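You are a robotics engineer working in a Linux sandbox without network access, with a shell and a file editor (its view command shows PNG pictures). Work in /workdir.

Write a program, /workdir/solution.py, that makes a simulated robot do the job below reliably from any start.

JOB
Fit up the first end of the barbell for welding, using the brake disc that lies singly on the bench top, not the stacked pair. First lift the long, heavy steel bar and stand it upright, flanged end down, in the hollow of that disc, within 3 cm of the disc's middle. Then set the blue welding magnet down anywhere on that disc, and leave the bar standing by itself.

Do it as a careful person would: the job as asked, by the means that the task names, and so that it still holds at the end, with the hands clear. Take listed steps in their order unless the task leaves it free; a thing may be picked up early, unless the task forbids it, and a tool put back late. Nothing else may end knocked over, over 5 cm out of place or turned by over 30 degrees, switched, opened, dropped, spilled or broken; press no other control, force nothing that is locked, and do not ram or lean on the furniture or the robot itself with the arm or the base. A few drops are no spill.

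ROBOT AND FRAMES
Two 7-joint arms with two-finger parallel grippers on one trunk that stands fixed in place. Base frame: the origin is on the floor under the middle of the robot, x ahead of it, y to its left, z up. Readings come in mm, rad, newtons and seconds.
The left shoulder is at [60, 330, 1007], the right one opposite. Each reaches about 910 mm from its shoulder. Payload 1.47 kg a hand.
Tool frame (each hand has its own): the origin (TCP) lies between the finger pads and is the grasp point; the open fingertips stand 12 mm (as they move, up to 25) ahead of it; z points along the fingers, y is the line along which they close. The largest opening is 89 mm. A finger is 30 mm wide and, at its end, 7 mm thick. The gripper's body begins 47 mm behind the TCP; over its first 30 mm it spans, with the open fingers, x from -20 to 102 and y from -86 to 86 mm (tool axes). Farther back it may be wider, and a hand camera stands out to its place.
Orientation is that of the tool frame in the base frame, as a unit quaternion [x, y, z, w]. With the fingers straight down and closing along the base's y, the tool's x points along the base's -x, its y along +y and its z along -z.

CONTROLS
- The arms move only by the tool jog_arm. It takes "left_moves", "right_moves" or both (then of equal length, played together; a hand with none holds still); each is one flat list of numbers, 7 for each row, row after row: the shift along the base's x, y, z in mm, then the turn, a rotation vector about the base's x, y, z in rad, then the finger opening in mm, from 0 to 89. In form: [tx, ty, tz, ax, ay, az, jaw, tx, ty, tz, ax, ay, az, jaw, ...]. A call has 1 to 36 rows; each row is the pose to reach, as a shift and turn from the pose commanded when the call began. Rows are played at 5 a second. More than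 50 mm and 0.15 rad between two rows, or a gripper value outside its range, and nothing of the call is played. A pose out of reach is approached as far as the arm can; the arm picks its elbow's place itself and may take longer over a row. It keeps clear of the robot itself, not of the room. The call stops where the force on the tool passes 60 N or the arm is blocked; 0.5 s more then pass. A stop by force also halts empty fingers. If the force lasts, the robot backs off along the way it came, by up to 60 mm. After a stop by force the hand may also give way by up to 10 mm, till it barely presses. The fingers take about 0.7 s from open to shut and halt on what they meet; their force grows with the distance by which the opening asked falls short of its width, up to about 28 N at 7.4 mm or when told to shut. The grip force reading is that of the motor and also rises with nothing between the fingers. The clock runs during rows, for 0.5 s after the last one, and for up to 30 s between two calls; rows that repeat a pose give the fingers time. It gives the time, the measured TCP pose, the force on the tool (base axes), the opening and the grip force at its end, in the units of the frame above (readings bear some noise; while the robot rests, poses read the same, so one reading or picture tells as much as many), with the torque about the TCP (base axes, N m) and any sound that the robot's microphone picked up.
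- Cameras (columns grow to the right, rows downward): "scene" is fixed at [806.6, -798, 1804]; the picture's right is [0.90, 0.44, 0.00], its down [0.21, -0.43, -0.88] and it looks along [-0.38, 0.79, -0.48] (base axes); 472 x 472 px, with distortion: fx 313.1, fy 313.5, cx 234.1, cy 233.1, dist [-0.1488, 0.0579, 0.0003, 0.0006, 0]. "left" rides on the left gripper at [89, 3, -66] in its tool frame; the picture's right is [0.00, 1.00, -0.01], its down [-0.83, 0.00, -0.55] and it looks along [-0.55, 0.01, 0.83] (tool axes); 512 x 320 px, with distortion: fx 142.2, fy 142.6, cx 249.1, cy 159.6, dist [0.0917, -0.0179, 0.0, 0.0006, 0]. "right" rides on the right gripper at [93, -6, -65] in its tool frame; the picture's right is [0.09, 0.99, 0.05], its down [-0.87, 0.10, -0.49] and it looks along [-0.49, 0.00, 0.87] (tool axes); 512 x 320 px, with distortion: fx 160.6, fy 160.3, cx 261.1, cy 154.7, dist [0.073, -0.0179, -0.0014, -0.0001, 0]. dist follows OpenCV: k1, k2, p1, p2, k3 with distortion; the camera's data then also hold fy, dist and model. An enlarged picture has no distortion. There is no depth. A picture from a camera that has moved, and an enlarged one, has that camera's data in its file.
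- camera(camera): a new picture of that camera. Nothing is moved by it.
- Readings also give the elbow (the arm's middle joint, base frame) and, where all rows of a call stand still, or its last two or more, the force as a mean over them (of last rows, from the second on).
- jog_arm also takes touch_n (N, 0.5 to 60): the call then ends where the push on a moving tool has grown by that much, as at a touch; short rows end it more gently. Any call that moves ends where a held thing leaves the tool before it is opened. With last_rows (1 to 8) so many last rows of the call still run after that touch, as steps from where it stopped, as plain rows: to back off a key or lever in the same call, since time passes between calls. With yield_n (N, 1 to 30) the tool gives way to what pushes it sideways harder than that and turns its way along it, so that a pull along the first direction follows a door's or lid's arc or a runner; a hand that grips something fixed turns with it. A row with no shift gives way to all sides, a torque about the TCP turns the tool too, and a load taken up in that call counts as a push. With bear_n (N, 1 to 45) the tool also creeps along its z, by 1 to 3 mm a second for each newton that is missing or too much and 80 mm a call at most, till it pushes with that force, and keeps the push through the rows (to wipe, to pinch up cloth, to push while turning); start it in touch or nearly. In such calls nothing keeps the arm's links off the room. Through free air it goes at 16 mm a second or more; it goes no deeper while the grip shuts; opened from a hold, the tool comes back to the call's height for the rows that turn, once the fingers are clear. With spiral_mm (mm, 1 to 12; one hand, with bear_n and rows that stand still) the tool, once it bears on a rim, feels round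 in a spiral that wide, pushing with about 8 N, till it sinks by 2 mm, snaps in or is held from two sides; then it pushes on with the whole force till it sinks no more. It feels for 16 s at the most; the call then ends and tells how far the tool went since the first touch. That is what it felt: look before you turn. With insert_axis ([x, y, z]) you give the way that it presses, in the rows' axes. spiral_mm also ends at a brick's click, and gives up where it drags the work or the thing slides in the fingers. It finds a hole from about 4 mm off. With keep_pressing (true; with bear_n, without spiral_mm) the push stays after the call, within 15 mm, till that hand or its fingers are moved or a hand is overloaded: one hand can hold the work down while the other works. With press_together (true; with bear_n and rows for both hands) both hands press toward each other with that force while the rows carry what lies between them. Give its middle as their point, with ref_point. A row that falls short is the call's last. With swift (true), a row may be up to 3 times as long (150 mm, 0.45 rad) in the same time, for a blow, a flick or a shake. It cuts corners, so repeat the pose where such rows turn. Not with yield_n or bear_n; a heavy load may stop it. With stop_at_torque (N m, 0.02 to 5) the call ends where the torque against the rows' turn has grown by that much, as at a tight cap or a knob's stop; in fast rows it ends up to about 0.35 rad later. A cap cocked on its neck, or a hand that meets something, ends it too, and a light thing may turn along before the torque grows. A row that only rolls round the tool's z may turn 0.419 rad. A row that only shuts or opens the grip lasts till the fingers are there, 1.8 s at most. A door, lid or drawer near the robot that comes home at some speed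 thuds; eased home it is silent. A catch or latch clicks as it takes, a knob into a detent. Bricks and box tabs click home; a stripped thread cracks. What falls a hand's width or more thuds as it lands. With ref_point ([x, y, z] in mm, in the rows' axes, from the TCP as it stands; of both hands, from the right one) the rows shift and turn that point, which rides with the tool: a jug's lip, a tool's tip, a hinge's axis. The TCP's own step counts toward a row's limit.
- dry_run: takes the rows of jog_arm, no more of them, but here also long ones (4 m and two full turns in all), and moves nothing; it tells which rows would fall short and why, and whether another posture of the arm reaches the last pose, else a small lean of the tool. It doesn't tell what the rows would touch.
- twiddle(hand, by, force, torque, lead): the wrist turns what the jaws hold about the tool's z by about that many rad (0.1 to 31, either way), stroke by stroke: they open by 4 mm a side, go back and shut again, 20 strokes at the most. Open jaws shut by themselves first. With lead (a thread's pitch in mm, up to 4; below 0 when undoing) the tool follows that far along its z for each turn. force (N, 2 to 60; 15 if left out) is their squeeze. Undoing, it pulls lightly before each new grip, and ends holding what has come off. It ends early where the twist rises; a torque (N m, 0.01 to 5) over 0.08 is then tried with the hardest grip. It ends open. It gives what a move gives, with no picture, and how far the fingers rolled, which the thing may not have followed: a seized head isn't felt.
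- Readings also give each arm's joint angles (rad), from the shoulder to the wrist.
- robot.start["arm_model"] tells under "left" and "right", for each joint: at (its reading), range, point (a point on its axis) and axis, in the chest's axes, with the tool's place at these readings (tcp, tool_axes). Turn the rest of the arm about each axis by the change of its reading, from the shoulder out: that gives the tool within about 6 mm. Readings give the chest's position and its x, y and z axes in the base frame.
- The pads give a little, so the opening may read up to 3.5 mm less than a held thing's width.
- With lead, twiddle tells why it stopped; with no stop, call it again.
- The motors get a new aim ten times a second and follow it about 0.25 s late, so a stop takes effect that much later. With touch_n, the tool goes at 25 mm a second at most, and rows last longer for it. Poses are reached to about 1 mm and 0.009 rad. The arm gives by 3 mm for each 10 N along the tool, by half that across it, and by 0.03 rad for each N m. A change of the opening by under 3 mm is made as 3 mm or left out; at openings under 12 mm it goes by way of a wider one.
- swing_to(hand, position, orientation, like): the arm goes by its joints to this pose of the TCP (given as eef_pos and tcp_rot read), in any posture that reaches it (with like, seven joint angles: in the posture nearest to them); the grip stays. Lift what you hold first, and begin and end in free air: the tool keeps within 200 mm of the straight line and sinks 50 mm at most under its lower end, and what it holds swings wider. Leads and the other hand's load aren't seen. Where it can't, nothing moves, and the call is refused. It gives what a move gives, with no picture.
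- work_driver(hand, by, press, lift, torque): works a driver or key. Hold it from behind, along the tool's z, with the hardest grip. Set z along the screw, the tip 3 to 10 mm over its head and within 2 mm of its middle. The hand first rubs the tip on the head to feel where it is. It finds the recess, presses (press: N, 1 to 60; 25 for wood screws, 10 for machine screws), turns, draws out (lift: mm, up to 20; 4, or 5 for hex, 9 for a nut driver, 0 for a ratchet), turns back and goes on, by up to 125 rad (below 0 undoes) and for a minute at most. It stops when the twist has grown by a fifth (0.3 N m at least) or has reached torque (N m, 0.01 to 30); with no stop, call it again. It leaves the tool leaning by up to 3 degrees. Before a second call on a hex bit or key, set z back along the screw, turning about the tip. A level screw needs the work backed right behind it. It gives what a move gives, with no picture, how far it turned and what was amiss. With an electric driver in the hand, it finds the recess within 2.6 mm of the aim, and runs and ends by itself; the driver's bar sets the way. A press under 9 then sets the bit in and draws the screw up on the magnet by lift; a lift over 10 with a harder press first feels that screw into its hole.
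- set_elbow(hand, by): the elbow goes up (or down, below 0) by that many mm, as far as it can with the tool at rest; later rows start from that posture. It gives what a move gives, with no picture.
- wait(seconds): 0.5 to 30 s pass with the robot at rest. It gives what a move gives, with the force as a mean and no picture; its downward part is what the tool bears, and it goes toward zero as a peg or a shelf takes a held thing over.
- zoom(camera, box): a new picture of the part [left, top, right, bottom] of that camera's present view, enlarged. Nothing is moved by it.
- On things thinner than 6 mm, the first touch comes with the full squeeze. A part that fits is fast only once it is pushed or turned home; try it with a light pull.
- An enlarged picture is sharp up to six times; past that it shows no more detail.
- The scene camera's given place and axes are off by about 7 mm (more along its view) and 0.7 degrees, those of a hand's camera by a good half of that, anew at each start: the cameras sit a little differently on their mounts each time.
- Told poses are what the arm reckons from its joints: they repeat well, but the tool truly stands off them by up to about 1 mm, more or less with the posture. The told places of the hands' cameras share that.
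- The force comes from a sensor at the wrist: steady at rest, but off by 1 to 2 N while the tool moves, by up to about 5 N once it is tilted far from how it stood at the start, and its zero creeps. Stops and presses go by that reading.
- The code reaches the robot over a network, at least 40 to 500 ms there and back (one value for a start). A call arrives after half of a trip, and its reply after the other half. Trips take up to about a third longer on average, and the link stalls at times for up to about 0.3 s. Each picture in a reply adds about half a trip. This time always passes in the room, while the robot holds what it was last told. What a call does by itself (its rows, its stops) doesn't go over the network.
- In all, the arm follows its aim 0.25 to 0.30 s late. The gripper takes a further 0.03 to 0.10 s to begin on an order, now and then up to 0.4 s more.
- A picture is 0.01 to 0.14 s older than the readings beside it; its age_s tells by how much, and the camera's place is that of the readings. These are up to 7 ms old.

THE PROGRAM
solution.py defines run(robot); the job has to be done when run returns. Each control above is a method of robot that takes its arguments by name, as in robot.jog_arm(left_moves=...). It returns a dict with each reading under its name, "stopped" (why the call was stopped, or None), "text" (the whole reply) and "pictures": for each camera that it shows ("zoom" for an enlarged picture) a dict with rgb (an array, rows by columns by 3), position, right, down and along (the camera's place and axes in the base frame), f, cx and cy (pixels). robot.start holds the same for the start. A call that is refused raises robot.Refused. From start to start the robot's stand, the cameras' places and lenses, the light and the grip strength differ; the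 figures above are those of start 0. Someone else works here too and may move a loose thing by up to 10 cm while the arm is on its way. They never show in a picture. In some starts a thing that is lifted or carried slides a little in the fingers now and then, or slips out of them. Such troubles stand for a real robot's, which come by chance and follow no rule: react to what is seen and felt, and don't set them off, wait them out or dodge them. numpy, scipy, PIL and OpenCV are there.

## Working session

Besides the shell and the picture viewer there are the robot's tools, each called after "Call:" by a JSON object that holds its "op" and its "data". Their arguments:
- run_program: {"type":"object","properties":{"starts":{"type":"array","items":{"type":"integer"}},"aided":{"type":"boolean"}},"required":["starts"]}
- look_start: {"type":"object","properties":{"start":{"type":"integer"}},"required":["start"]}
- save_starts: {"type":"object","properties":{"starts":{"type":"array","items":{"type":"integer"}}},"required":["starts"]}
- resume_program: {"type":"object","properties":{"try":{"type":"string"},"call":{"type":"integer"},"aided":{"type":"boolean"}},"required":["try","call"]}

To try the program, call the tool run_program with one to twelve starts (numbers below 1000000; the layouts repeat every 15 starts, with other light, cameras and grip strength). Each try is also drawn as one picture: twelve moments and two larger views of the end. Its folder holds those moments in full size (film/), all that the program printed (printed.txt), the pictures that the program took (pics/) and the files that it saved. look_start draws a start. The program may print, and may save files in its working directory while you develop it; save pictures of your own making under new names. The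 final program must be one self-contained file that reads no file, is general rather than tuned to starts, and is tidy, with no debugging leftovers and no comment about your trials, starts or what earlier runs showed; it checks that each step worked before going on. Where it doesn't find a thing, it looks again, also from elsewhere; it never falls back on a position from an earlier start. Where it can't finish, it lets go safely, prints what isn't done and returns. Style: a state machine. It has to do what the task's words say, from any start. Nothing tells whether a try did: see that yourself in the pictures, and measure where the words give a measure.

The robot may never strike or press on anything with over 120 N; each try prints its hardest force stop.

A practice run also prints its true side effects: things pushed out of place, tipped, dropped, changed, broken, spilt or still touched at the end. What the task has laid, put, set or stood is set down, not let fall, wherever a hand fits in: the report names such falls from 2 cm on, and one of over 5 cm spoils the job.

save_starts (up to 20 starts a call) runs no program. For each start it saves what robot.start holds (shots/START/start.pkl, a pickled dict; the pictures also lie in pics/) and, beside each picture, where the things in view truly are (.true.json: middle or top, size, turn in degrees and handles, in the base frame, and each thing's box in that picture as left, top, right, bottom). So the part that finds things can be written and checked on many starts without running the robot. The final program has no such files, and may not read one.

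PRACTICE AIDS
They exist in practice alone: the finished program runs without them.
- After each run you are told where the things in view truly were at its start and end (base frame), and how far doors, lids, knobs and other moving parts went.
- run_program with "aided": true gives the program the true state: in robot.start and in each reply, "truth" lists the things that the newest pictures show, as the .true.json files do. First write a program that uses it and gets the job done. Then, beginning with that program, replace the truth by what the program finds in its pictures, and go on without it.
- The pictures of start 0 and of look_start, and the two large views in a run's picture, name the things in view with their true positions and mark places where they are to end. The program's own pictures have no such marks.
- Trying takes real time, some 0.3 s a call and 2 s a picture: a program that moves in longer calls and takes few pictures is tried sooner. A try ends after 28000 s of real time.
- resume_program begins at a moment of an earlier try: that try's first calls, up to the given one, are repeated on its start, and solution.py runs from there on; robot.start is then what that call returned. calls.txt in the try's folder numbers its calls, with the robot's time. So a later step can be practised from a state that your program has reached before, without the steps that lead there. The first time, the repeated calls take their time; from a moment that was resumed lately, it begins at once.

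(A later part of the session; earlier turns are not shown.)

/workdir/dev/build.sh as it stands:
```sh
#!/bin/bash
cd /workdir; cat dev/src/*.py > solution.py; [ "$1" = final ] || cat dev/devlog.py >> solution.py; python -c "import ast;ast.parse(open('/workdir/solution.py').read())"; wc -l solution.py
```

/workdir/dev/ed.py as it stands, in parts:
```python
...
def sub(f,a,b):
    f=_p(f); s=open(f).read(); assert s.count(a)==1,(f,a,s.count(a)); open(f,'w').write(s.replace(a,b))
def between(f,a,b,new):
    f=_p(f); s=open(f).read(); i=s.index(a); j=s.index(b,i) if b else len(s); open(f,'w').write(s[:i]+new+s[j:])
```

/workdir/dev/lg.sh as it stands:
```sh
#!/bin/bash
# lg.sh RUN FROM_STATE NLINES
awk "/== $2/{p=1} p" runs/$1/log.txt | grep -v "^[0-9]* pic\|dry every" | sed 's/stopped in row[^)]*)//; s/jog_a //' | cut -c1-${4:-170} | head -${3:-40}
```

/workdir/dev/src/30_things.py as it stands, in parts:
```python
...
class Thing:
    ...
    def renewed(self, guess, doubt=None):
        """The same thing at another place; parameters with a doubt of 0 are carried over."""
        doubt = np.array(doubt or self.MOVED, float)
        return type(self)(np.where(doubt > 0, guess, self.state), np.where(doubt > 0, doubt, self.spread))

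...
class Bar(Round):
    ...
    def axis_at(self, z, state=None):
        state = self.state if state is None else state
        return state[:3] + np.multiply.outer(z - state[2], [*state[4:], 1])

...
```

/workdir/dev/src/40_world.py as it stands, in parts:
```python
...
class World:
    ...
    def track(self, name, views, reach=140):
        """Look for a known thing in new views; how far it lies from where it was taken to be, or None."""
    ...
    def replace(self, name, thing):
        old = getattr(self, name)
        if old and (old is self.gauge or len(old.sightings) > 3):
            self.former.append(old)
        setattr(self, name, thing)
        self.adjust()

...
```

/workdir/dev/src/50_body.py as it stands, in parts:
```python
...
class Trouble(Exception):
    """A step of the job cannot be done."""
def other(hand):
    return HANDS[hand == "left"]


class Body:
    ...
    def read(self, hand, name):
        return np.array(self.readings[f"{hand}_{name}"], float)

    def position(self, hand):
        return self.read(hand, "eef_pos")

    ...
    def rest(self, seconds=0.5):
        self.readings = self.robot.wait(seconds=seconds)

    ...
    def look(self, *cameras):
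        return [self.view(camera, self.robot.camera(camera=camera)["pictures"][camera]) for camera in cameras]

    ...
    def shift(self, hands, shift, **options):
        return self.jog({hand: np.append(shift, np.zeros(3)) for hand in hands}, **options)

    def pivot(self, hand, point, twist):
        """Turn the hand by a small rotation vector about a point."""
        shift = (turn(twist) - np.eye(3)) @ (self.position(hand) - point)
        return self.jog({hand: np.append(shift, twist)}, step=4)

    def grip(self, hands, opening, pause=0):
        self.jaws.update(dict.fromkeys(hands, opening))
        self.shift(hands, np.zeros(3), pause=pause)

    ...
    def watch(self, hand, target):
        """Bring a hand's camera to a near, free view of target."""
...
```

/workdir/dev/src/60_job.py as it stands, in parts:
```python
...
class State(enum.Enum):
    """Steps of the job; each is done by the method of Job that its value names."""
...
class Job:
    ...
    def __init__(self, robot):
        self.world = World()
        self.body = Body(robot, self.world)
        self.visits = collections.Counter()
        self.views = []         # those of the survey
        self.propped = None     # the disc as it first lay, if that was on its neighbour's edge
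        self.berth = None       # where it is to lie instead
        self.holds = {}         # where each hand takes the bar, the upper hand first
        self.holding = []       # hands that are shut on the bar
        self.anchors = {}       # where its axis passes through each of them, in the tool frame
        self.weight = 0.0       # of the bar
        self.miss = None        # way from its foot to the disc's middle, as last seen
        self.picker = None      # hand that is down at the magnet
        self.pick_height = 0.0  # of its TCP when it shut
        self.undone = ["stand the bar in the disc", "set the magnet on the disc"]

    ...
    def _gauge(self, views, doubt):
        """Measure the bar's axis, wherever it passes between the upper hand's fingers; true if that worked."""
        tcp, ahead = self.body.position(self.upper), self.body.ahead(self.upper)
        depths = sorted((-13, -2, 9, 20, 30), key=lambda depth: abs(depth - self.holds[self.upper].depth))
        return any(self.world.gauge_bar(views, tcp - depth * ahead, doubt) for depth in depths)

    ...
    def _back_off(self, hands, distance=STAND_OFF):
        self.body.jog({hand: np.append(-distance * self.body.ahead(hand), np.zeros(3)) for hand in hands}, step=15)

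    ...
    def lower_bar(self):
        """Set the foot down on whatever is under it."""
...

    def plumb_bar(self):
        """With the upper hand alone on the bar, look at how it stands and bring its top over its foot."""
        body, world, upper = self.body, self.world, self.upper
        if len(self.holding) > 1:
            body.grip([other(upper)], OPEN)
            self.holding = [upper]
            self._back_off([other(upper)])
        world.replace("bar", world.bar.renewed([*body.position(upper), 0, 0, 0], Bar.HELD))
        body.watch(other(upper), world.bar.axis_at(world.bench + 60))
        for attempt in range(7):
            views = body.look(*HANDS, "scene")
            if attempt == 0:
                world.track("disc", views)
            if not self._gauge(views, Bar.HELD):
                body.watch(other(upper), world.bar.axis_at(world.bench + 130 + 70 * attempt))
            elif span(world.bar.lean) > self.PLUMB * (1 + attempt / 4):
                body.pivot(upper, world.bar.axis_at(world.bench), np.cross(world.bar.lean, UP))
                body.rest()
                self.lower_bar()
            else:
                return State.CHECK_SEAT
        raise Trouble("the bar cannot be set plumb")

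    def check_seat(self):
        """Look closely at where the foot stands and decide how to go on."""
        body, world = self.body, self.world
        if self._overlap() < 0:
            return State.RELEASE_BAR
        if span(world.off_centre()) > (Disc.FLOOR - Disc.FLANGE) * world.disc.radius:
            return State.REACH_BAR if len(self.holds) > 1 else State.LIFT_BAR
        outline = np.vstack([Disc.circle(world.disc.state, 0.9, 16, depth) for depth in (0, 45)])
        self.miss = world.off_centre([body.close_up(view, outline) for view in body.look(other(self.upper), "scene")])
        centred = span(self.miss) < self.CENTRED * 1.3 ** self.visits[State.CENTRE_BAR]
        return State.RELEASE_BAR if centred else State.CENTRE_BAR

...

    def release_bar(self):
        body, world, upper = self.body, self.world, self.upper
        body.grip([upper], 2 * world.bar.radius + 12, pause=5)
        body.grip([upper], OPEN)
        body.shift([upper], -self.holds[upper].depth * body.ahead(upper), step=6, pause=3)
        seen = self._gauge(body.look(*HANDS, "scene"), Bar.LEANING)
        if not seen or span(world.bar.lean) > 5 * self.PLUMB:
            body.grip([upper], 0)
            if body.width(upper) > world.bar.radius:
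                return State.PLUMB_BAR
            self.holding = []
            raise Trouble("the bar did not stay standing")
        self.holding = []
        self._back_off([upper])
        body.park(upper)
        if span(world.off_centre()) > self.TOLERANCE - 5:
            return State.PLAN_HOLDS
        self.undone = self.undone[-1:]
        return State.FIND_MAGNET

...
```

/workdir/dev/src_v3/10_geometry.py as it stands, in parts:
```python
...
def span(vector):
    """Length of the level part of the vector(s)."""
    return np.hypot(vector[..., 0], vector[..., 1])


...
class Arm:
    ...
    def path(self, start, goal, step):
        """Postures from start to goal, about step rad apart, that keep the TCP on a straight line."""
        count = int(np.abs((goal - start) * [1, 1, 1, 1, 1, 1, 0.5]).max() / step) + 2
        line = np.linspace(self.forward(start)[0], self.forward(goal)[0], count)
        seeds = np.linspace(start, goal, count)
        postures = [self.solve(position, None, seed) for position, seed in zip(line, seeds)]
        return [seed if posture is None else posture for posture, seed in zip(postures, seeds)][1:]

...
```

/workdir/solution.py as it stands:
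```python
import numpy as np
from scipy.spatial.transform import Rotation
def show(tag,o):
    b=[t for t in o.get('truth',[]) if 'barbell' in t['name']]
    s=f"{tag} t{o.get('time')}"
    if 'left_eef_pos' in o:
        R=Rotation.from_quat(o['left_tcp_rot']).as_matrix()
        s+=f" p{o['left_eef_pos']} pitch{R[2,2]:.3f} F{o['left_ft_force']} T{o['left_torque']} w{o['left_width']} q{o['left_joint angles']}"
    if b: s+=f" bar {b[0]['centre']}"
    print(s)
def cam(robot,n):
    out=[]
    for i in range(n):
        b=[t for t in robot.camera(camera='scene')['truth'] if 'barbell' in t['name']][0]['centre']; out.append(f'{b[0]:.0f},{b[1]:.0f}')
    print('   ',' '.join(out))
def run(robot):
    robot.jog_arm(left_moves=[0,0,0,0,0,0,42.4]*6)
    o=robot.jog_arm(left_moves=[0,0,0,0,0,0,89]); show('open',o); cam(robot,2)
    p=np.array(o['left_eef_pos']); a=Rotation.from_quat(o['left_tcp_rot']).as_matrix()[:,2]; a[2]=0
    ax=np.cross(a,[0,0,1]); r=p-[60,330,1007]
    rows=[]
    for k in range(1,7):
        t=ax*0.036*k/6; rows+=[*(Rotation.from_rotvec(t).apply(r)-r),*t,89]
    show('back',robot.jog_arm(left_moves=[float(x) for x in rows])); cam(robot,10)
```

View /workdir/dev/a.png

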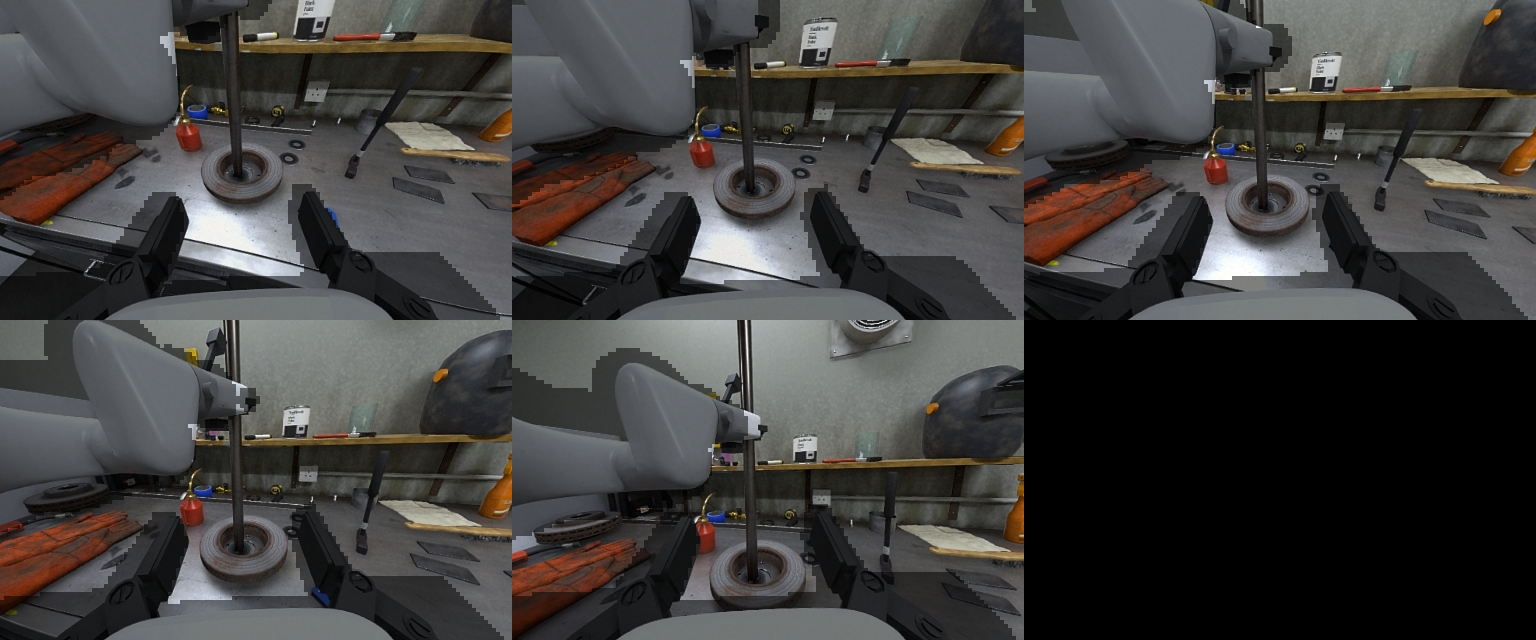

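```bash
cd /workdir && cp -r dev/src dev/src_v4 && cat dev/ed.py && python - <<'E'
import sys; sys.path.insert(0,'dev')
from ed import *
between('60_job','    def plumb_bar(self):','    def check_seat(self):','''    def _sight_bar(self):
        """Measure the held bar's axis, aiming the free hand's camera at a part that stands out; the views used."""
        body, world = self.body, self.world
        for _ in range(len(self.gazes)):
            body.watch(other(self.upper), world.bar.axis_at(world.bench + self.gazes[0]))
            views = body.look(*HANDS, "scene")
            if self._gauge(views, Bar.HELD):
                return views
            self.gazes.rotate(-1)
        raise Trouble("the held bar cannot be made out")

    def plumb_bar(self):
        """With the upper hand alone on the bar, look at how it stands and bring its top over its foot."""
        body, world, upper = self.body, self.world, self.upper
        if len(self.holding) > 1:
            body.grip([other(upper)], OPEN)
            self.holding = [upper]
            self._back_off([other(upper)])
        world.replace("bar", world.bar.renewed([*body.position(upper), 0, 0, 0], Bar.HELD))
        world.track("disc", self._sight_bar())
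        for attempt in range(7):
            if span(world.bar.lean) < self.PLUMB * (1 + attempt / 4):
                return State.CHECK_SEAT
            body.pivot(upper, world.bar.axis_at(world.bench), np.cross(world.bar.lean, UP))
            body.rest()
            self.lower_bar()
            self._sight_bar()
        raise Trouble("the bar cannot be set plumb")

''')
between('60_job','    def release_bar(self):','        seen = self._gauge(body.look(*HANDS, "scene"), Bar.LEANING)','''    def _unhand(self):
        """Open the upper hand. A palm that lay on the bar leaves it by the shoulder's turn alone, with no jerk."""
        body, upper = self.body, self.upper
        wrapped, ahead = self.holds[upper].depth > 0, body.ahead(upper)
        if wrapped:
            body.shift([upper], -2.5 * ahead, step=1)
        body.grip([upper], 2 * self.world.bar.radius + 12, pause=5)
        body.grip([upper], OPEN, pause=5)
        if wrapped:
            body.pivot(upper, body.arms[upper].shoulder, 0.07 * np.cross(ahead, UP))

    def release_bar(self):
        """Let go, and see that the bar stands while the fingers can still catch it."""
        body, world, upper = self.body, self.world, self.upper
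        self._unhand()
''')
sub('60_job','''        self.miss = None ''','''        self.gazes = collections.deque((60, 340, 200, 460))     # heights on it to aim a camera at, the best first
        self.miss = None ''')
E
bash dev/build.sh; grep -n "def _unhand" -A36 solution.py
```

```text
def _p(f): return f if '/' in f else '/workdir/dev/src/'+f+('' if f.endswith('.py') else '.py')
def sub(f,a,b):
    f=_p(f); s=open(f).read(); assert s.count(a)==1,(f,a,s.count(a)); open(f,'w').write(s.replace(a,b))
def between(f,a,b,new):
    f=_p(f); s=open(f).read(); i=s.index(a); j=s.index(b,i) if b else len(s); open(f,'w').write(s[:i]+new+s[j:])
1652 solution.py
1421:    def _unhand(self):
1422-        """Open the upper hand. A palm that lay on the bar leaves it by the shoulder's turn alone, with no jerk."""
1423-        body, upper = self.body, self.upper
1424-        wrapped, ahead = self.holds[upper].depth > 0, body.ahead(upper)
1425-        if wrapped:
1426-            body.shift([upper], -2.5 * ahead, step=1)
1427-        body.grip([upper], 2 * self.world.bar.radius + 12, pause=5)
1428-        body.grip([upper], OPEN, pause=5)
1429-        if wrapped:
1430-            body.pivot(upper, body.arms[upper].shoulder, 0.07 * np.cross(ahead, UP))
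1431-
1432-    def release_bar(self):
1433-        """Let go, and see that the bar stands while the fingers can still catch it."""
1434-        body, world, upper = self.body, self.world, self.upper
1435-        self._unhand()
1436-        seen = self._gauge(body.look(*HANDS, "scene"), Bar.LEANING)
1437-        if not seen or span(world.bar.lean) > 5 * self.PLUMB:
1438-            body.grip([upper], 0)
1439-            if body.width(upper) > world.bar.radius:
1440-                return State.PLUMB_BAR
1441-            self.holding = []
1442-            raise Trouble("the bar did not stay standing")
1443-        self.holding = []
1444-        self._back_off([upper])
1445-        body.park(upper)
1446-        if span(world.off_centre()) > self.TOLERANCE - 5:
1447-            return State.PLAN_HOLDS
1448-        self.undone = self.undone[-1:]
1449-        return State.FIND_MAGNET
1450-
1451-    # -- the magnet
1452-
1453-    def _magnet_on_disc(self):
1454-        magnet, disc = self.world.magnet, self.world.disc
1455-        return span(magnet.place - disc.place) < disc.radius and abs(magnet.bottom - disc.place[2]) < 20
1456-
1457-    def find_magnet(self):
```

Call:
{"op": "run_program", "data": {"starts": [164,177,179,192,194,207,209,222,224,172], "aided": true}}

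```text
start 164: the program ran to its end; ended at 304 s after 216 calls; force stops 0; side effects: none; picture: runs/047_start164/film.png
truly, at the start (base frame, mm): steel barbell bar middle [250.0, 739.0, 1566.0], turned -39.0 degrees; rusty disc hub top [495.0, 615.0, 1006.0], turned -51.0 degrees; welding magnet middle [593.0, 366.0, 1006.0], turned -39.0 degrees; brake disc middle [495.0, 615.0, 1024.0], turned -39.0 degrees
truly, at the end (base frame, mm): steel barbell bar middle [497.0, 618.0, 1573.0], turned -65.0 degrees; rusty disc hub top [496.0, 615.0, 1006.0], turned -51.0 degrees; welding magnet middle [517.0, 520.0, 1057.0], turned -42.0 degrees; brake disc middle [496.0, 615.0, 1024.0], turned -39.0 degrees
truly, parts that move: front hinge leaf turns from 0 (shut) to 180 (open) degrees: -0 at the start, -0 to -0 on the way, -0 at the end; back hinge leaf turns from 0 (shut) to 180 (open) degrees: -0 at the start, -0 to -0 on the way, -0 at the end; top drawer slides from 0 (shut) to 405 (open) mm: 0 at the start, 0 to 0 on the way, 0 at the end
The right hand cannot reach: the left one bears the bar alone, over its rated payload.
Done: the bar stands 3 mm from the disc's middle, the magnet lies on the disc.
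su plho reba grba liba caba loba plba chse reba plho reba grba liba caba loba plba loba chse (12.0) ceba loba plba chse (2.8) ceba loba plba chse (0.0) reba fima rema grma plma fima in

start 177: the program ran to its end; ended at 206 s after 137 calls; force stops 0; side effects: none; picture: runs/047_start177/film.png
truly, at the start (base frame, mm): steel barbell bar middle [585.0, 540.0, 1516.0], turned -84.0 degrees; rusty disc hub top [669.0, 276.0, 972.0], turned -96.0 degrees; welding magnet middle [560.0, 30.0, 972.0], turned -84.0 degrees; brake disc middle [669.0, 276.0, 989.0], turned -84.0 degrees
truly, at the end (base frame, mm): steel barbell bar middle [672.0, 275.0, 1524.0], turned -110.0 degrees; rusty disc hub top [669.0, 276.0, 972.0], turned -96.0 degrees; welding magnet middle [616.0, 193.0, 1022.0], turned -87.0 degrees; brake disc middle [669.0, 276.0, 989.0], turned -84.0 degrees
truly, parts that move: front hinge leaf turns from 0 (shut) to 180 (open) degrees: -0 at the start, -0 to -0 on the way, -0 at the end; back hinge leaf turns from 0 (shut) to 180 (open) degrees: -0 at the start, -0 to -0 on the way, -0 at the end; top drawer slides from 0 (shut) to 408 (open) mm: 0 at the start, 0 to 0 on the way, 0 at the end
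The right hand cannot reach: the left one bears the bar alone, over its rated payload.
Done: the bar stands 5 mm from the disc's middle, the magnet lies on the disc.
su plho reba grba liba caba loba plba chse (11.0) ceba loba plba chse (1.6) reba fima rema grma plma fima in

start 179: the program ran to its end; ended at 257 s after 174 calls; force stops 0; side effects: none; picture: runs/047_start179/film.png
truly, at the start (base frame, mm): steel barbell bar middle [250.0, 739.0, 1566.0], turned -39.0 degrees; rusty disc hub top [495.0, 615.0, 1006.0], turned -51.0 degrees; welding magnet middle [593.0, 366.0, 1006.0], turned -39.0 degrees; brake disc middle [495.0, 615.0, 1024.0], turned -39.0 degrees
truly, at the end (base frame, mm): steel barbell bar middle [495.0, 616.0, 1573.0], turned -71.0 degrees; rusty disc hub top [495.0, 615.0, 1006.0], turned -51.0 degrees; welding magnet middle [517.0, 519.0, 1057.0], turned -42.0 degrees; brake disc middle [495.0, 615.0, 1024.0], turned -39.0 degrees
truly, parts that move: front hinge leaf turns from 0 (shut) to 180 (open) degrees: -0 at the start, -0 to -0 on the way, -0 at the end; back hinge leaf turns from 0 (shut) to 180 (open) degrees: -0 at the start, -0 to -0 on the way, -0 at the end; top drawer slides from 0 (shut) to 405 (open) mm: 0 at the start, 0 to 0 on the way, 0 at the end
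The right hand cannot reach: the left one bears the bar alone, over its rated payload.
Done: the bar stands 1 mm from the disc's middle, the magnet lies on the disc.
su plho reba grba liba caba loba plba loba chse (14.6) ceba loba plba loba chse (4.7c) ceba loba plba chse (0.4c) reba fima rema grma plma fima in

start 192: the program ran to its end; ended at 427 s after 261 calls; force stops 0; side effects: none; picture: runs/047_start192/film.png
truly, at the start (base frame, mm): steel barbell bar middle [585.0, 540.0, 1516.0], turned -84.0 degrees; rusty disc hub top [669.0, 276.0, 972.0], turned -96.0 degrees; welding magnet middle [560.0, 30.0, 972.0], turned -84.0 degrees; brake disc middle [669.0, 276.0, 989.0], turned -84.0 degrees
truly, at the end (base frame, mm): steel barbell bar middle [668.0, 276.0, 1524.0], turned -103.0 degrees; rusty disc hub top [669.0, 275.0, 972.0], turned -96.0 degrees; welding magnet middle [617.0, 189.0, 1022.0], turned -87.0 degrees; brake disc middle [669.0, 275.0, 989.0], turned -84.0 degrees
truly, parts that move: thumb screw turns from 0 (shut) to 720 (open) degrees: 0 at the start, 0 to 0 on the way, 0 at the end; front hinge leaf turns from 0 (shut) to 180 (open) degrees: -0 at the start, -0 to -0 on the way, -0 at the end; back hinge leaf turns from 0 (shut) to 180 (open) degrees: -0 at the start, -0 to -0 on the way, -0 at the end; top drawer slides from 0 (shut) to 408 (open) mm: 0 at the start, 0 to 0 on the way, 0 at the end
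The right hand cannot reach: the left one bears the bar alone, over its rated payload.
Done: the bar stands 1 mm from the disc's middle, the magnet lies on the disc.
su plho reba grba liba caba loba plba loba chse reba plho reba grba liba caba loba plba loba chse reba plho reba grba liba caba loba plba loba chse (11.4) ceba loba plba loba chse (0.8) reba fima rema grma plma fima in

start 194: the program ran to its end; ended at 238 s after 166 calls; force stops 0; side effects: none; picture: runs/047_start194/film.png
truly, at the start (base frame, mm): steel barbell bar middle [250.0, 739.0, 1566.0], turned -39.0 degrees; rusty disc hub top [495.0, 615.0, 1006.0], turned -51.0 degrees; welding magnet middle [593.0, 366.0, 1006.0], turned -39.0 degrees; brake disc middle [495.0, 615.0, 1024.0], turned -39.0 degrees
truly, at the end (base frame, mm): steel barbell bar middle [496.0, 617.0, 1573.0], turned -70.0 degrees; rusty disc hub top [495.0, 615.0, 1006.0], turned -51.0 degrees; welding magnet middle [519.0, 519.0, 1057.0], turned -42.0 degrees; brake disc middle [495.0, 615.0, 1024.0], turned -39.0 degrees
truly, parts that move: front hinge leaf turns from 0 (shut) to 180 (open) degrees: -0 at the start, -0 to -0 on the way, -0 at the end; back hinge leaf turns from 0 (shut) to 180 (open) degrees: -0 at the start, -0 to -0 on the way, -0 at the end; top drawer slides from 0 (shut) to 405 (open) mm: 0 at the start, 0 to 0 on the way, 0 at the end
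The right hand cannot reach: the left one bears the bar alone, over its rated payload.
Done: the bar stands 1 mm from the disc's middle, the magnet lies on the disc.
su plho reba grba liba caba loba plba loba chse (13.5) ceba loba plba chse (0.7) reba fima rema grma plma fima in

start 207: the program ran to its end; ended at 279 s after 159 calls; force stops 0; side effects: none; picture: runs/047_start207/film.png
truly, at the start (base frame, mm): steel barbell bar middle [585.0, 540.0, 1516.0], turned -84.0 degrees; rusty disc hub top [669.0, 276.0, 972.0], turned -96.0 degrees; welding magnet middle [560.0, 30.0, 972.0], turned -84.0 degrees; brake disc middle [669.0, 276.0, 989.0], turned -84.0 degrees
truly, at the end (base frame, mm): steel barbell bar middle [669.0, 277.0, 1524.0], turned -108.0 degrees; rusty disc hub top [669.0, 276.0, 972.0], turned -96.0 degrees; welding magnet middle [617.0, 189.0, 1022.0], turned -87.0 degrees; brake disc middle [669.0, 276.0, 989.0], turned -84.0 degrees
truly, parts that move: thumb screw turns from 0 (shut) to 720 (open) degrees: 0 at the start, 0 to 0 on the way, 0 at the end; front hinge leaf turns from 0 (shut) to 180 (open) degrees: -0 at the start, -0 to -0 on the way, -0 at the end; back hinge leaf turns from 0 (shut) to 180 (open) degrees: -0 at the start, -0 to -0 on the way, -0 at the end; top drawer slides from 0 (shut) to 408 (open) mm: 0 at the start, 0 to 0 on the way, 0 at the end
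The right hand cannot reach: the left one bears the bar alone, over its rated payload.
Done: the bar stands 2 mm from the disc's middle, the magnet lies on the disc.
su plho reba grba liba caba loba plba loba chse (11.6) ceba loba plba loba loba chse (0.7) reba fima rema grma plma fima in

start 209: the program ran to its end; ended at 257 s after 154 calls; force stops 0; side effects: none; picture: runs/047_start209/film.png
truly, at the start (base frame, mm): steel barbell bar middle [250.0, 739.0, 1566.0], turned -39.0 degrees; rusty disc hub top [495.0, 615.0, 1006.0], turned -51.0 degrees; welding magnet middle [593.0, 366.0, 1006.0], turned -39.0 degrees; brake disc middle [495.0, 615.0, 1024.0], turned -39.0 degrees
truly, at the end (base frame, mm): steel barbell bar middle [495.0, 613.0, 1573.0], turned -67.0 degrees; rusty disc hub top [495.0, 615.0, 1006.0], turned -51.0 degrees; welding magnet middle [516.0, 518.0, 1057.0], turned -41.0 degrees; brake disc middle [495.0, 615.0, 1024.0], turned -39.0 degrees
truly, parts that move: front hinge leaf turns from 0 (shut) to 180 (open) degrees: -0 at the start, -0 to -0 on the way, -0 at the end; back hinge leaf turns from 0 (shut) to 180 (open) degrees: -0 at the start, -0 to -0 on the way, -0 at the end; top drawer slides from 0 (shut) to 405 (open) mm: 0 at the start, 0 to 0 on the way, 0 at the end
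The right hand cannot reach: the left one bears the bar alone, over its rated payload.
Done: the bar stands 2 mm from the disc's middle, the magnet lies on the disc.
su plho reba grba liba caba loba plba loba chse (13.1) ceba loba plba chse (1.4) reba fima rema grma plma fima in

start 222: the program ran to its end; ended at 213 s after 151 calls; force stops 0; side effects: none; picture: runs/047_start222/film.png
truly, at the start (base frame, mm): steel barbell bar middle [585.0, 540.0, 1516.0], turned -84.0 degrees; rusty disc hub top [669.0, 276.0, 972.0], turned -96.0 degrees; welding magnet middle [560.0, 30.0, 972.0], turned -84.0 degrees; brake disc middle [669.0, 276.0, 989.0], turned -84.0 degrees
truly, at the end (base frame, mm): steel barbell bar middle [670.0, 275.0, 1524.0], turned -111.0 degrees; rusty disc hub top [669.0, 276.0, 972.0], turned -96.0 degrees; welding magnet middle [617.0, 191.0, 1022.0], turned -87.0 degrees; brake disc middle [669.0, 276.0, 989.0], turned -84.0 degrees
truly, parts that move: thumb screw turns from 0 (shut) to 720 (open) degrees: 0 at the start, 0 to 0 on the way, 0 at the end; front hinge leaf turns from 0 (shut) to 180 (open) degrees: -0 at the start, -0 to -0 on the way, -0 at the end; back hinge leaf turns from 0 (shut) to 180 (open) degrees: -0 at the start, -0 to -0 on the way, -0 at the end; top drawer slides from 0 (shut) to 408 (open) mm: 0 at the start, 0 to 0 on the way, 0 at the end
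The right hand cannot reach: the left one bears the bar alone, over its rated payload.
Done: the bar stands 3 mm from the disc's middle, the magnet lies on the disc.
su plho reba grba liba caba loba plba loba chse (17.1) ceba loba plba loba chse (1.2) reba fima rema grma plma fima in

start 224: the program ran to its end; ended at 302 s after 166 calls; force stops 0; side effects: none; picture: runs/047_start224/film.png
truly, at the start (base frame, mm): steel barbell bar middle [250.0, 739.0, 1566.0], turned -39.0 degrees; rusty disc hub top [495.0, 615.0, 1006.0], turned -51.0 degrees; welding magnet middle [593.0, 366.0, 1006.0], turned -39.0 degrees; brake disc middle [495.0, 615.0, 1024.0], turned -39.0 degrees
truly, at the end (base frame, mm): steel barbell bar middle [498.0, 614.0, 1573.0], turned -74.0 degrees; rusty disc hub top [495.0, 615.0, 1006.0], turned -51.0 degrees; welding magnet middle [519.0, 517.0, 1057.0], turned -42.0 degrees; brake disc middle [495.0, 615.0, 1024.0], turned -39.0 degrees
truly, parts that move: front hinge leaf turns from 0 (shut) to 180 (open) degrees: -0 at the start, -0 to -0 on the way, -0 at the end; back hinge leaf turns from 0 (shut) to 180 (open) degrees: -0 at the start, -0 to -0 on the way, -0 at the end; top drawer slides from 0 (shut) to 405 (open) mm: 0 at the start, 0 to 0 on the way, 0 at the end
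The right hand cannot reach: the left one bears the bar alone, over its rated payload.
Done: the bar stands 2 mm from the disc's middle, the magnet lies on the disc.
su plho reba grba liba caba loba plba loba chse (17.0) ceba loba plba chse (2.2c) ceba loba plba chse (0.7c) reba fima rema grma plma fima in

start 172: the program ran to its end; ended at 188 s after 128 calls; force stops 0; side effects: none; picture: runs/047_start172/film.png
truly, at the start (base frame, mm): steel barbell bar middle [487.0, 297.0, 1215.0], turned -89.0 degrees; rusty disc hub top [540.0, 62.0, 780.0], turned -101.0 degrees; welding magnet middle [427.0, -143.0, 781.0], turned -89.0 degrees; brake disc middle [540.0, 62.0, 794.0], turned -89.0 degrees
truly, at the end (base frame, mm): steel barbell bar middle [540.0, 63.0, 1221.0], turned -106.0 degrees; rusty disc hub top [540.0, 62.0, 780.0], turned -101.0 degrees; welding magnet middle [483.0, -15.0, 821.0], turned -69.0 degrees; brake disc middle [540.0, 62.0, 794.0], turned -89.0 degrees
truly, parts that move: front hinge leaf turns from 0 (shut) to 180 (open) degrees: -0 at the start, -0 to -0 on the way, -0 at the end; thumb screw turns from 0 (shut) to 720 (open) degrees: 0 at the start, 0 to 0 on the way, 0 at the end; back hinge leaf turns from 0 (shut) to 180 (open) degrees: -0 at the start, -0 to -0 on the way, -0 at the end; top drawer slides from 0 (shut) to 356 (open) mm: 36.5 at the start, 36.5 to 36.5 on the way, 36.5 at the end
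Done: the bar stands 2 mm from the disc's middle, the magnet lies on the disc.
su plho reba grba liba caba loba plba chse (2.0) ceba loba plba chse (1.6) reba fima rema grma plma fima in
```

```bash
cd /workdir && cat dev/src/10_geometry.py; sed -n 286,305p dev/src/60_job.py; bash dev/build.sh final; awk 'length>120{print FILENAME":"FNR": "length": "$0}' dev/src/*.py; python -m pyflakes solution.py 2>&1 | head; python - <<'E'
import re,ast
s=open('/workdir/solution.py').read(); t=ast.parse(s)
names=set()
for n in ast.walk(t):
    if isinstance(n,(ast.FunctionDef,ast.ClassDef)): names.add(n.name)
    if isinstance(n,ast.Name) and isinstance(n.ctx,ast.Store): names.add(n.id)
    if isinstance(n,ast.Attribute) and isinstance(n.ctx,ast.Store): names.add(n.attr)
    if isinstance(n,ast.arg): names.add(n.arg)
print([n for n in names if len(re.findall(r'\b'+n+r'\b',s))<2])
for f in ast.walk(t):
    if isinstance(f,ast.FunctionDef):
        st={n.id for n in ast.walk(f) if isinstance(n,ast.Name) and isinstance(n.ctx,ast.Store)}|{a.arg for a in f.args.args}
        ld={n.id for n in ast.walk(f) if isinstance(n,ast.Name) and isinstance(n.ctx,ast.Load)}
        u=st-ld-{'_','self','cls'}
        if u: print(f.name,u)
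E
```

```text
import collections
import contextlib
import enum
import itertools

import cv2
import numpy as np
from scipy import ndimage, optimize, signal
from scipy.spatial.transform import Rotation

HANDS = ("left", "right")
UP = np.array([0.0, 0.0, 1.0])
DOWNWARD = np.pi / 2        # pitch of a tool whose fingers point straight down
OPEN = 89.0                 # widest finger opening
PALM = 47.0                 # distance of the gripper's body behind the TCP


# ------------------------------------------------------------------ geometry

def heading(angle):
    """Level unit vector(s) at that angle from the base's x axis."""
    return np.stack([np.cos(angle), np.sin(angle), np.zeros_like(angle)], axis=-1)


def bearing(vector):
    return np.arctan2(vector[1], vector[0])


def span(vector):
    """Length of the level part of the vector(s)."""
    return np.hypot(vector[..., 0], vector[..., 1])


def at_height(point, z):
    return np.array([point[0], point[1], z], float)


def wrap(angle):
    return (angle + np.pi) % (2 * np.pi) - np.pi


def turn(vector):
    return Rotation.from_rotvec(vector).as_matrix()


def turn_between(start, end):
    return Rotation.from_matrix(end @ start.T).as_rotvec()


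def tool_axes(yaw, pitch):
    """Tool axes with the fingers toward yaw, dipped by pitch, and the camera on top."""
    z = heading(yaw) * np.cos(pitch) - UP * np.sin(pitch)
    x = heading(yaw) * np.sin(pitch) + UP * np.cos(pitch)
    return np.column_stack([x, np.cross(z, x), z])


def level_grid(centre, half, step):
    """Square of points around centre at its height, indexed [x, y]."""
    ticks = np.arange(-round(half / step), round(half / step) + 1) * step
    x, y = np.meshgrid(ticks, ticks, indexing="ij")
    return centre + np.stack([x, y, np.zeros_like(x)], axis=-1)


class Arm:
    """Kinematics and rough shape of one arm."""

    # Balls (x, y, z, radius) in the tool frame that cover the hand and the wrist.
    HAND = np.array([[0, 45, -5, 22], [0, -45, -5, 22], [0, 55, -55, 35], [0, -55, -55, 35],
                     [85, 0, -72, 32], [0, 0, -105, 55], [0, 0, -170, 48], [0, 0, -245, 52]], float)
    FOLDED = 230        # least distance from the shoulder to the wrist

    def __init__(self, model, chest):
        self.zero = np.array(model["at"])
        self.limits = np.array(model["range"])
        self.points = np.array(model["point"]) + chest
        self.axes = np.array(model["axis"])
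        self.axes /= np.linalg.norm(self.axes, axis=1, keepdims=True)
        self.tcp = np.array(model["tcp"]) + chest
        self.tool = Rotation.from_matrix(np.array(model["tool_axes"]).T).as_matrix()
        self.shoulder = self.points[0]
        tcp, axes, points, _ = self.forward(np.zeros(7))
        self.wrist = (points[4] - tcp) @ axes
        self.stretch = np.linalg.norm(points[3] - points[0]) + np.linalg.norm(points[4] - points[3]) - 12

    def forward(self, joints):
        """TCP, tool axes, joint points and joint axes in that posture."""
        rot, shift, points, axes = np.eye(3), np.zeros(3), [], []
        turns = turn(self.axes * (joints - self.zero)[:, None])
        for point, axis, own in zip(self.points, self.axes, turns):
            points.append(rot @ point + shift)
            axes.append(rot @ axis)
            rot = rot @ own
            shift = points[-1] - rot @ point
        return rot @ self.tcp + shift, rot @ self.tool, np.array(points), np.array(axes)

    def solve(self, position, axes, seed):
        """Posture near seed for that pose (any orientation if axes is None); None if there is none."""
        joints = np.clip(seed, self.limits[:, 0] + 0.2, self.limits[:, 1] - 0.2)
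        for _ in range(60):
            tcp, tool, points, joint_axes = self.forward(joints)
            error, jacobian = (position - tcp) / 300, np.cross(joint_axes, tcp - points).T / 300
            if axes is not None:
                error, jacobian = np.append(error, turn_between(tool, axes)), np.vstack([jacobian, joint_axes.T])
            if np.linalg.norm(error) < 1e-3:
                return joints
            change = jacobian.T @ np.linalg.solve(jacobian @ jacobian.T + 0.003 * np.eye(len(error)), error)
            joints = joints + change * min(1, 0.3 / np.abs(change).max())
            joints = np.clip(joints, self.limits[:, 0] + 0.2, self.limits[:, 1] - 0.2)
        return None

    def outward(self, position):
        return bearing(position - self.shoulder)

    def posture(self, position, pitch, yaw=None):
        """Elbow-up posture for that TCP position; the tool faces away from the shoulder unless yaw is given."""
        outward = self.outward(position)
        yaw = outward if yaw is None else yaw
        sense = np.sign(self.axes[0, 2])
        seed = [sense * outward, 0, 0, 1.5, 0, pitch, sense * wrap(outward - yaw)]
        return self.solve(position, tool_axes(yaw, pitch), seed)

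    def around(self, outward, radius, z):
        return at_height(self.shoulder + radius * heading(outward), z)

    def heights(self, distance, pitch):
        """Least and greatest height of the outward-facing tool at that distance from the shoulder."""
        forward, _, up = tool_axes(0.0, pitch) @ self.wrist
        rise = np.square([self.FOLDED, self.stretch]) - (distance + forward) ** 2
        return np.where(rise > 0, self.shoulder[2] - up + np.sqrt(np.abs(rise)), 0)

    def path(self, start, goal, step):
        """Postures from start to goal, about step rad apart, that keep the TCP on a straight line."""
        count = int(np.abs((goal - start) * [1, 1, 1, 1, 1, 1, 0.5]).max() / step) + 2
        line = np.linspace(self.forward(start)[0], self.forward(goal)[0], count)
        seeds = np.linspace(start, goal, count)
        postures = [self.solve(position, None, seed) for position, seed in zip(line, seeds)]
        return [seed if posture is None else posture for posture, seed in zip(postures, seeds)][1:]

    def balls(self, joints):
        """Balls (x, y, z, radius) that cover the hand, then the rest of the arm."""
        tcp, axes, points, joint_axes = self.forward(joints)
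        bend = points[4] - joint_axes[4] * ((points[4] - points[3]) @ joint_axes[4])
        links = np.vstack([np.linspace(points[4], bend, 7), np.linspace(points[3], points[0], 6),
                           np.linspace(points[0], points[0] - 240 * UP, 4)])
        return np.vstack([np.column_stack([tcp + self.HAND[:, :3] @ axes.T, self.HAND[:, 3]]),
                          np.column_stack([links, np.full(len(links), 62.0)])])
        body, world = self.body, self.world
        hands = [hand for hand in self.holds if hand not in self.holding]
        for hand in reversed(hands):
            body.travel(hand, body.arms[hand].posture(self._hold_pose(hand, self.STAND_OFF)[0], self.holds[hand].pitch))
        gaps = (self.STAND_OFF, 95, 45, None)
        for gap, closer in zip(gaps, gaps[1:]):
            views = body.look(*HANDS)
            moved = world.track("bar", views)
            if moved is None:
                moved = world.track("bar", views + body.look("scene"))
            if not self.holding and (moved is None or moved > 15):
                self._back_off(hands, self.STAND_OFF - gap)
                return State.SURVEY if moved is None else State.PLAN_HOLDS
            if not body.jog({hand: body.toward(hand, *self._hold_pose(hand, closer)) for hand in hands}, step=8):
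                self._back_off(hands)
                return State.REACH_BAR
        return State.GRIP_BAR

    def grip_bar(self):
        body, width = self.body, 2 * self.world.bar.radius
1573 solution.py
dev/src/30_things.py:112: 123:         mask = np.minimum(blue / np.percentile(blue[core], 30), 1.3 * blueness / max(np.median(blueness[core]), 0.1) - 0.1)
dev/src/60_job.py:357: 124:         return {hand: np.append(shift + np.cross(tilt, body.position(hand) - pivot) + 0.12 * (share - body.load(hand)) * UP,
dev/src/60_job.py:396: 123:                 if not body.jog(self._carry_moves(ahead * min(stride, span(way) - short)), step=5, pause=3, touch_n=touch):
dev/src/60_job.py:548: 126:                    for hand in HANDS for yaw in (tip + np.pi / 2, tip - np.pi / 2) if self._room_above(hand, place, yaw) > 15]
dev/src/60_job.py:623: 125:         print(f"Done: the bar stands {span(world.off_centre()):.0f} mm from the disc's middle, the magnet lies on the disc.")
python3.13: No module named pyflakes
[]
```

```bash
cd /workdir && bash dev/lg.sh 047_start192 lift_bar 400 150 | grep -v "track\|gauge" | sed -n 1,75p
```

```text
== lift_bar pic 13
34 64s |l 614 551 1386 F 1.4 0.3 -18.1 T -0.18 0.56 0.01 w23.1 felt 80.2 -264.9 lean 0.0 0.0 bar(592 542 1524 971 0 2) 
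35 68s |l 615 551 1459 F 0.1 0.7 -18.6 T 0.06 -0.04 -0.08 w23.1 felt 79.8 -265.4 lean 0.0 0.0 bar(590 541 1561 1008 0 2) 
== carry_bar pic 13
40 72s |l 619 532 1462 F -2.1 -0.1 -18.6 T 0.76 -1.74 -0.07 w23.1 felt 75.5 -246.9 lean 0.0 0.0 bar(589 520 1563 1010 0 1) 
41 75s |l 628 513 1456 F -0.2 0.6 -20.7 T 0.48 -0.97 -0.09 w23.6 felt 67.2 -228.7 lean 0.0 0.0 bar(604 504 1559 1006 0 3) 
42 78s |l 634 494 1455 F 0.4 0.6 -20.0 T -0.05 0.19 -0.06 w23.6 felt 61.6 -210.7 lean 0.0 0.0 bar(610 487 1558 1004 0 3) 
43 80s |l 638 474 1459 F 1.0 1.0 -19.5 T 0.13 0.00 -0.07 w23.6 felt 57.7 -191.8 lean 0.0 0.0 bar(611 467 1561 1008 0 1) 
44 82s |l 641 454 1463 F -2.6 0.4 -18.7 T 0.57 -1.67 -0.14 w23.6 felt 54.4 -172.3 lean 0.0 0.0 bar(610 446 1563 1010 0 1) 
45 85s |l 649 436 1459 F -1.4 1.8 -19.2 T 0.81 -0.22 -0.13 w23.6 felt 46.7 -154.6 lean 0.0 0.0 bar(622 428 1560 1007 0 2) 
46 wait 86s |l 649 435 1459 F -1.5 1.7 -19.3 T 0.80 -0.21 -0.14 w23.6 felt 46.9 -154.5 lean 0.0 0.0 bar(622 427 1561 1007 0 2) 
47 wait 88s |l 649 435 1459 F -1.5 1.8 -19.2 T 0.80 -0.22 -0.14 w23.6 felt 46.9 -154.5 lean 0.0 0.0  
48 wait 89s |l 649 435 1459 F -1.6 1.7 -19.1 T 0.79 -0.18 -0.13 w23.6 felt 46.9 -154.4 lean 0.0 0.0  
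49 wait 91s |l 649 435 1459 F -1.6 1.8 -19.2 T 0.79 -0.20 -0.15 w23.6 felt 46.9 -154.5 lean 0.0 0.0  
50 94s |l 642 465 1458 F -1.0 0.7 -19.9 T 0.39 -1.01 -0.13 w23.6 felt 53.8 -182.8 lean 0.0 0.0 bar(615 458 1560 1007 0 2) 
== lower_bar pic 16
51 97s |l 638 464 1416 F -0.7 1.0 -11.0 T 0.12 -0.48 -0.13 w23.6 felt 57.2 -182.2 lean 0.0 0.0 bar(609 457 1517 964 0 0) : TOUCH
52 wait 98s |l 638 464 1416 F -0.6 1.1 -10.8 T 0.15 -0.54 -0.10 w23.6 felt 57.5 -181.9 lean 0.0 0.0 bar(609 456 1517 964 0 0) 
53 100s |l 637 463 1416 F -0.8 1.3 -9.1 T 0.17 -0.49 -0.16 w23.6 felt 58.0 -181.4 lean 0.0 0.0 bar(608 456 1517 964 0 0) 
54 102s |l 637 463 1416 F -0.5 1.5 -7.3 T 0.22 -0.47 -0.14 w23.6 felt 58.5 -181.2 lean 0.0 0.0  
55 104s |l 637 463 1416 F -0.6 1.8 -1.4 T 0.17 -0.46 -0.16 w23.6 felt 58.7 -181.4 lean 0.0 0.0 bar(607 456 1517 964 0 0) 
== plumb_bar pic 16
56 105s |r 505 194 1261 F 0.3 -0.1 0.2 T -0.03 0.02 0.04 w88.7 felt 58.7 -181.3 lean 0.0 0.0  
57 swing 106s |r 505 194 1261 q 0.4 0.1 0.5 1.8 -0.1 0.0 0.0 felt 58.7 -181.5 lean 0.0 0.0  
58 108s |r 484 252 1262 F 0.9 -0.4 0.5 T -0.05 0.08 0.13 w88.7 felt 58.6 -181.2 lean 0.0 0.0  
62 111s |l 635 465 1416 F 0.6 1.1 3.5 T 0.09 -0.06 -0.14 w23.6 felt 60.9 -182.4 lean 0.0 0.0 bar(605 458 1516 965 0 0) 
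63 wait 112s |l 634 465 1416 F 0.4 -0.4 3.1 T 0.08 0.04 0.04 w23.6 felt 61.7 -182.4 lean 0.0 0.0 bar(604 458 1516 965 0 0) 
== lower_bar pic 19
64 114s |r 472 260 1261 F 0.2 -0.8 0.2 T 0.01 0.03 0.08 w88.7 felt 61.7 -182.4 lean 0.0 0.0  
== check_seat pic 22
== release_bar pic 22
68 117s |l 633 465 1416 F 1.9 -0.1 2.1 T 0.22 -0.33 -0.11 w23.6 felt 62.2 -182.7 lean 0.0 0.0 bar(604 458 1517 965 0 0) 
69 120s |l 634 465 1416 F -0.3 0.4 0.0 T 0.11 0.03 -0.06 w42.8 felt 61.0 -182.8 lean 0.0 0.0 bar(605 463 1517 965 0 0) 
70 123s |l 634 465 1416 F -0.4 0.7 -0.1 T 0.10 0.02 -0.10 w88.4 felt 61.1 -183.1 lean 0.0 0.0 bar(606 459 1517 965 0 0) 
71 126s |l 602 457 1453 F -0.6 0.7 -0.2 T 0.12 0.02 -0.09 w88.4 felt 92.9 -174.9 lean 0.0 0.0 bar(606 458 1517 965 0 0) 
75 132s |l 447 422 1452 F -0.5 0.6 0.1 T 0.10 0.05 -0.08 w88.4  
76 134s |l 380 376 1439 F -0.7 0.5 -0.2 T 0.20 -0.03 -0.05 w88.4  
77 136s |l 314 330 1425 F -0.8 0.9 -1.0 T 0.26 -0.25 -0.10 w88.4  
== plan_holds pic 25
78 138s |r 527 136 1261 F 0.2 0.2 0.1 T -0.01 0.02 0.02 w88.7  
{'left': Hold(z=np.float64(1381.036291291636), pitch=0.0, depth=np.float64(27.46452310086434))} len 1080 bench 960.742161977585
== reach_bar pic 27
81 142s |l 360 361 1411 F -1.3 1.0 -0.4 T 0.20 -0.13 -0.14 w88.4  
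82 143s |l 406 390 1396 F -0.8 0.7 -0.3 T 0.15 -0.04 -0.11 w88.4  
83 144s |l 452 421 1381 F -0.5 0.1 0.1 T 0.10 0.05 -0.02 w88.4  
86 149s |l 515 436 1381 F -0.6 0.5 0.1 T 0.11 0.04 -0.07 w88.4  
89 154s |l 564 447 1381 F -0.5 0.4 -0.2 T 0.11 0.02 -0.06 w88.4  
92 159s |l 634 464 1381 F -0.7 0.7 0.0 T 0.11 0.05 -0.10 w88.4  
== grip_bar pic 33
93 wait 160s |l 634 464 1380 F -0.7 0.6 0.0 T 0.11 0.04 -0.08 w88.4  
94 161s |l 634 464 1380 F 0.1 0.0 0.0 T -0.01 0.00 0.00 w42.8  
95 163s |l 634 463 1381 F 0.6 1.9 0.2 T 0.11 -0.05 -0.05 w23.1 bar(604 456 1517 965 0 0) 
== lift_bar pic 33
96 165s |l 638 464 1386 F 0.8 0.2 -20.0 T 0.04 -0.05 0.00 w23.1 felt 58.2 -182.0 lean 0.0 0.0 bar(615 459 1524 971 0 3) 
97 169s |l 638 465 1458 F 2.1 0.6 -19.0 T -0.24 0.73 -0.03 w23.1 felt 57.3 -182.1 lean 0.0 0.0 bar(614 459 1554 1000 0 3) 
== carry_bar pic 33
102 174s |l 645 445 1457 F 1.6 0.4 -19.6 T -0.31 0.64 0.02 w23.6 felt 50.6 -164.0 lean 0.0 0.0 bar(620 440 1553 1000 0 3) 
103 176s |l 650 426 1460 F -0.6 2.7 -19.5 T 1.46 -0.22 -0.07 w23.6 felt 46.5 -146.0 lean 0.0 0.0 bar(622 418 1555 1001 0 3) disc(669 275 989 965 -84 0
104 wait 178s |l 650 426 1460 F -0.7 2.6 -19.6 T 1.46 -0.22 -0.07 w23.6 felt 46.5 -146.0 lean 0.0 0.0  
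105 wait 179s |l 650 426 1460 F -0.7 2.6 -19.5 T 1.43 -0.22 -0.06 w23.6 felt 46.5 -146.0 lean 0.0 0.0  
106 wait 181s |l 650 426 1460 F -0.6 2.6 -19.5 T 1.44 -0.22 -0.06 w23.6 felt 46.5 -146.0 lean 0.0 0.0  
107 wait 182s |l 650 426 1460 F -0.7 2.6 -19.5 T 1.43 -0.23 -0.06 w23.6 felt 46.5 -146.0 lean 0.0 0.0  
108 185s |l 642 455 1456 F 1.3 0.5 -19.2 T -0.24 0.78 0.02 w23.6 felt 53.3 -173.5 lean 0.0 0.0 bar(619 449 1552 999 0 4) 
== lower_bar pic 36
109 188s |l 638 455 1422 F -0.3 0.5 -11.2 T 0.00 -0.55 0.01 w23.6 felt 57.8 -173.0 lean 0.0 0.0 bar(609 448 1517 964 0 0) : TOUCH
110 wait 190s |l 638 455 1422 F -0.1 0.2 -11.2 T -0.01 -0.54 -0.04 w23.6 felt 58.0 -172.9 lean 0.0 0.0 bar(608 448 1517 964 0 0) 
111 191s |l 638 455 1422 F 0.1 0.5 -9.5 T 0.00 -0.54 -0.04 w23.6 felt 58.3 -172.8 lean 0.0 0.0 bar(608 447 1517 964 0 0) 
112 193s |l 637 454 1422 F 0.3 0.9 -5.3 T -0.04 -0.47 0.01 w23.6 felt 58.6 -172.7 lean 0.0 0.0  
113 195s |l 637 455 1422 F 0.3 1.2 -0.4 T -0.07 -0.46 -0.06 w23.6 felt 58.8 -172.8 lean 0.0 0.0  
== plumb_bar pic 36
114 197s |r 486 250 1261 F 0.6 -0.7 0.0 T 0.01 0.02 0.13 w88.7 felt 58.5 -172.5 lean 0.0 0.0  
118 201s |l 635 456 1422 F 3.0 1.1 3.9 T -0.02 -0.37 0.01 w23.6 felt 60.5 -174.2 lean 0.0 0.0 bar(605 449 1516 965 0 0) 
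119 wait 202s |l 635 456 1422 F 3.0 1.0 3.8 T -0.06 -0.37 -0.01 w23.6 felt 60.5 -174.1 lean 0.0 0.0  
== lower_bar pic 39
120 204s |r 474 259 1260 F 0.3 -0.5 0.3 T -0.03 0.04 0.09 w88.7 felt 60.5 -174.1 lean 0.0 0.0  
```

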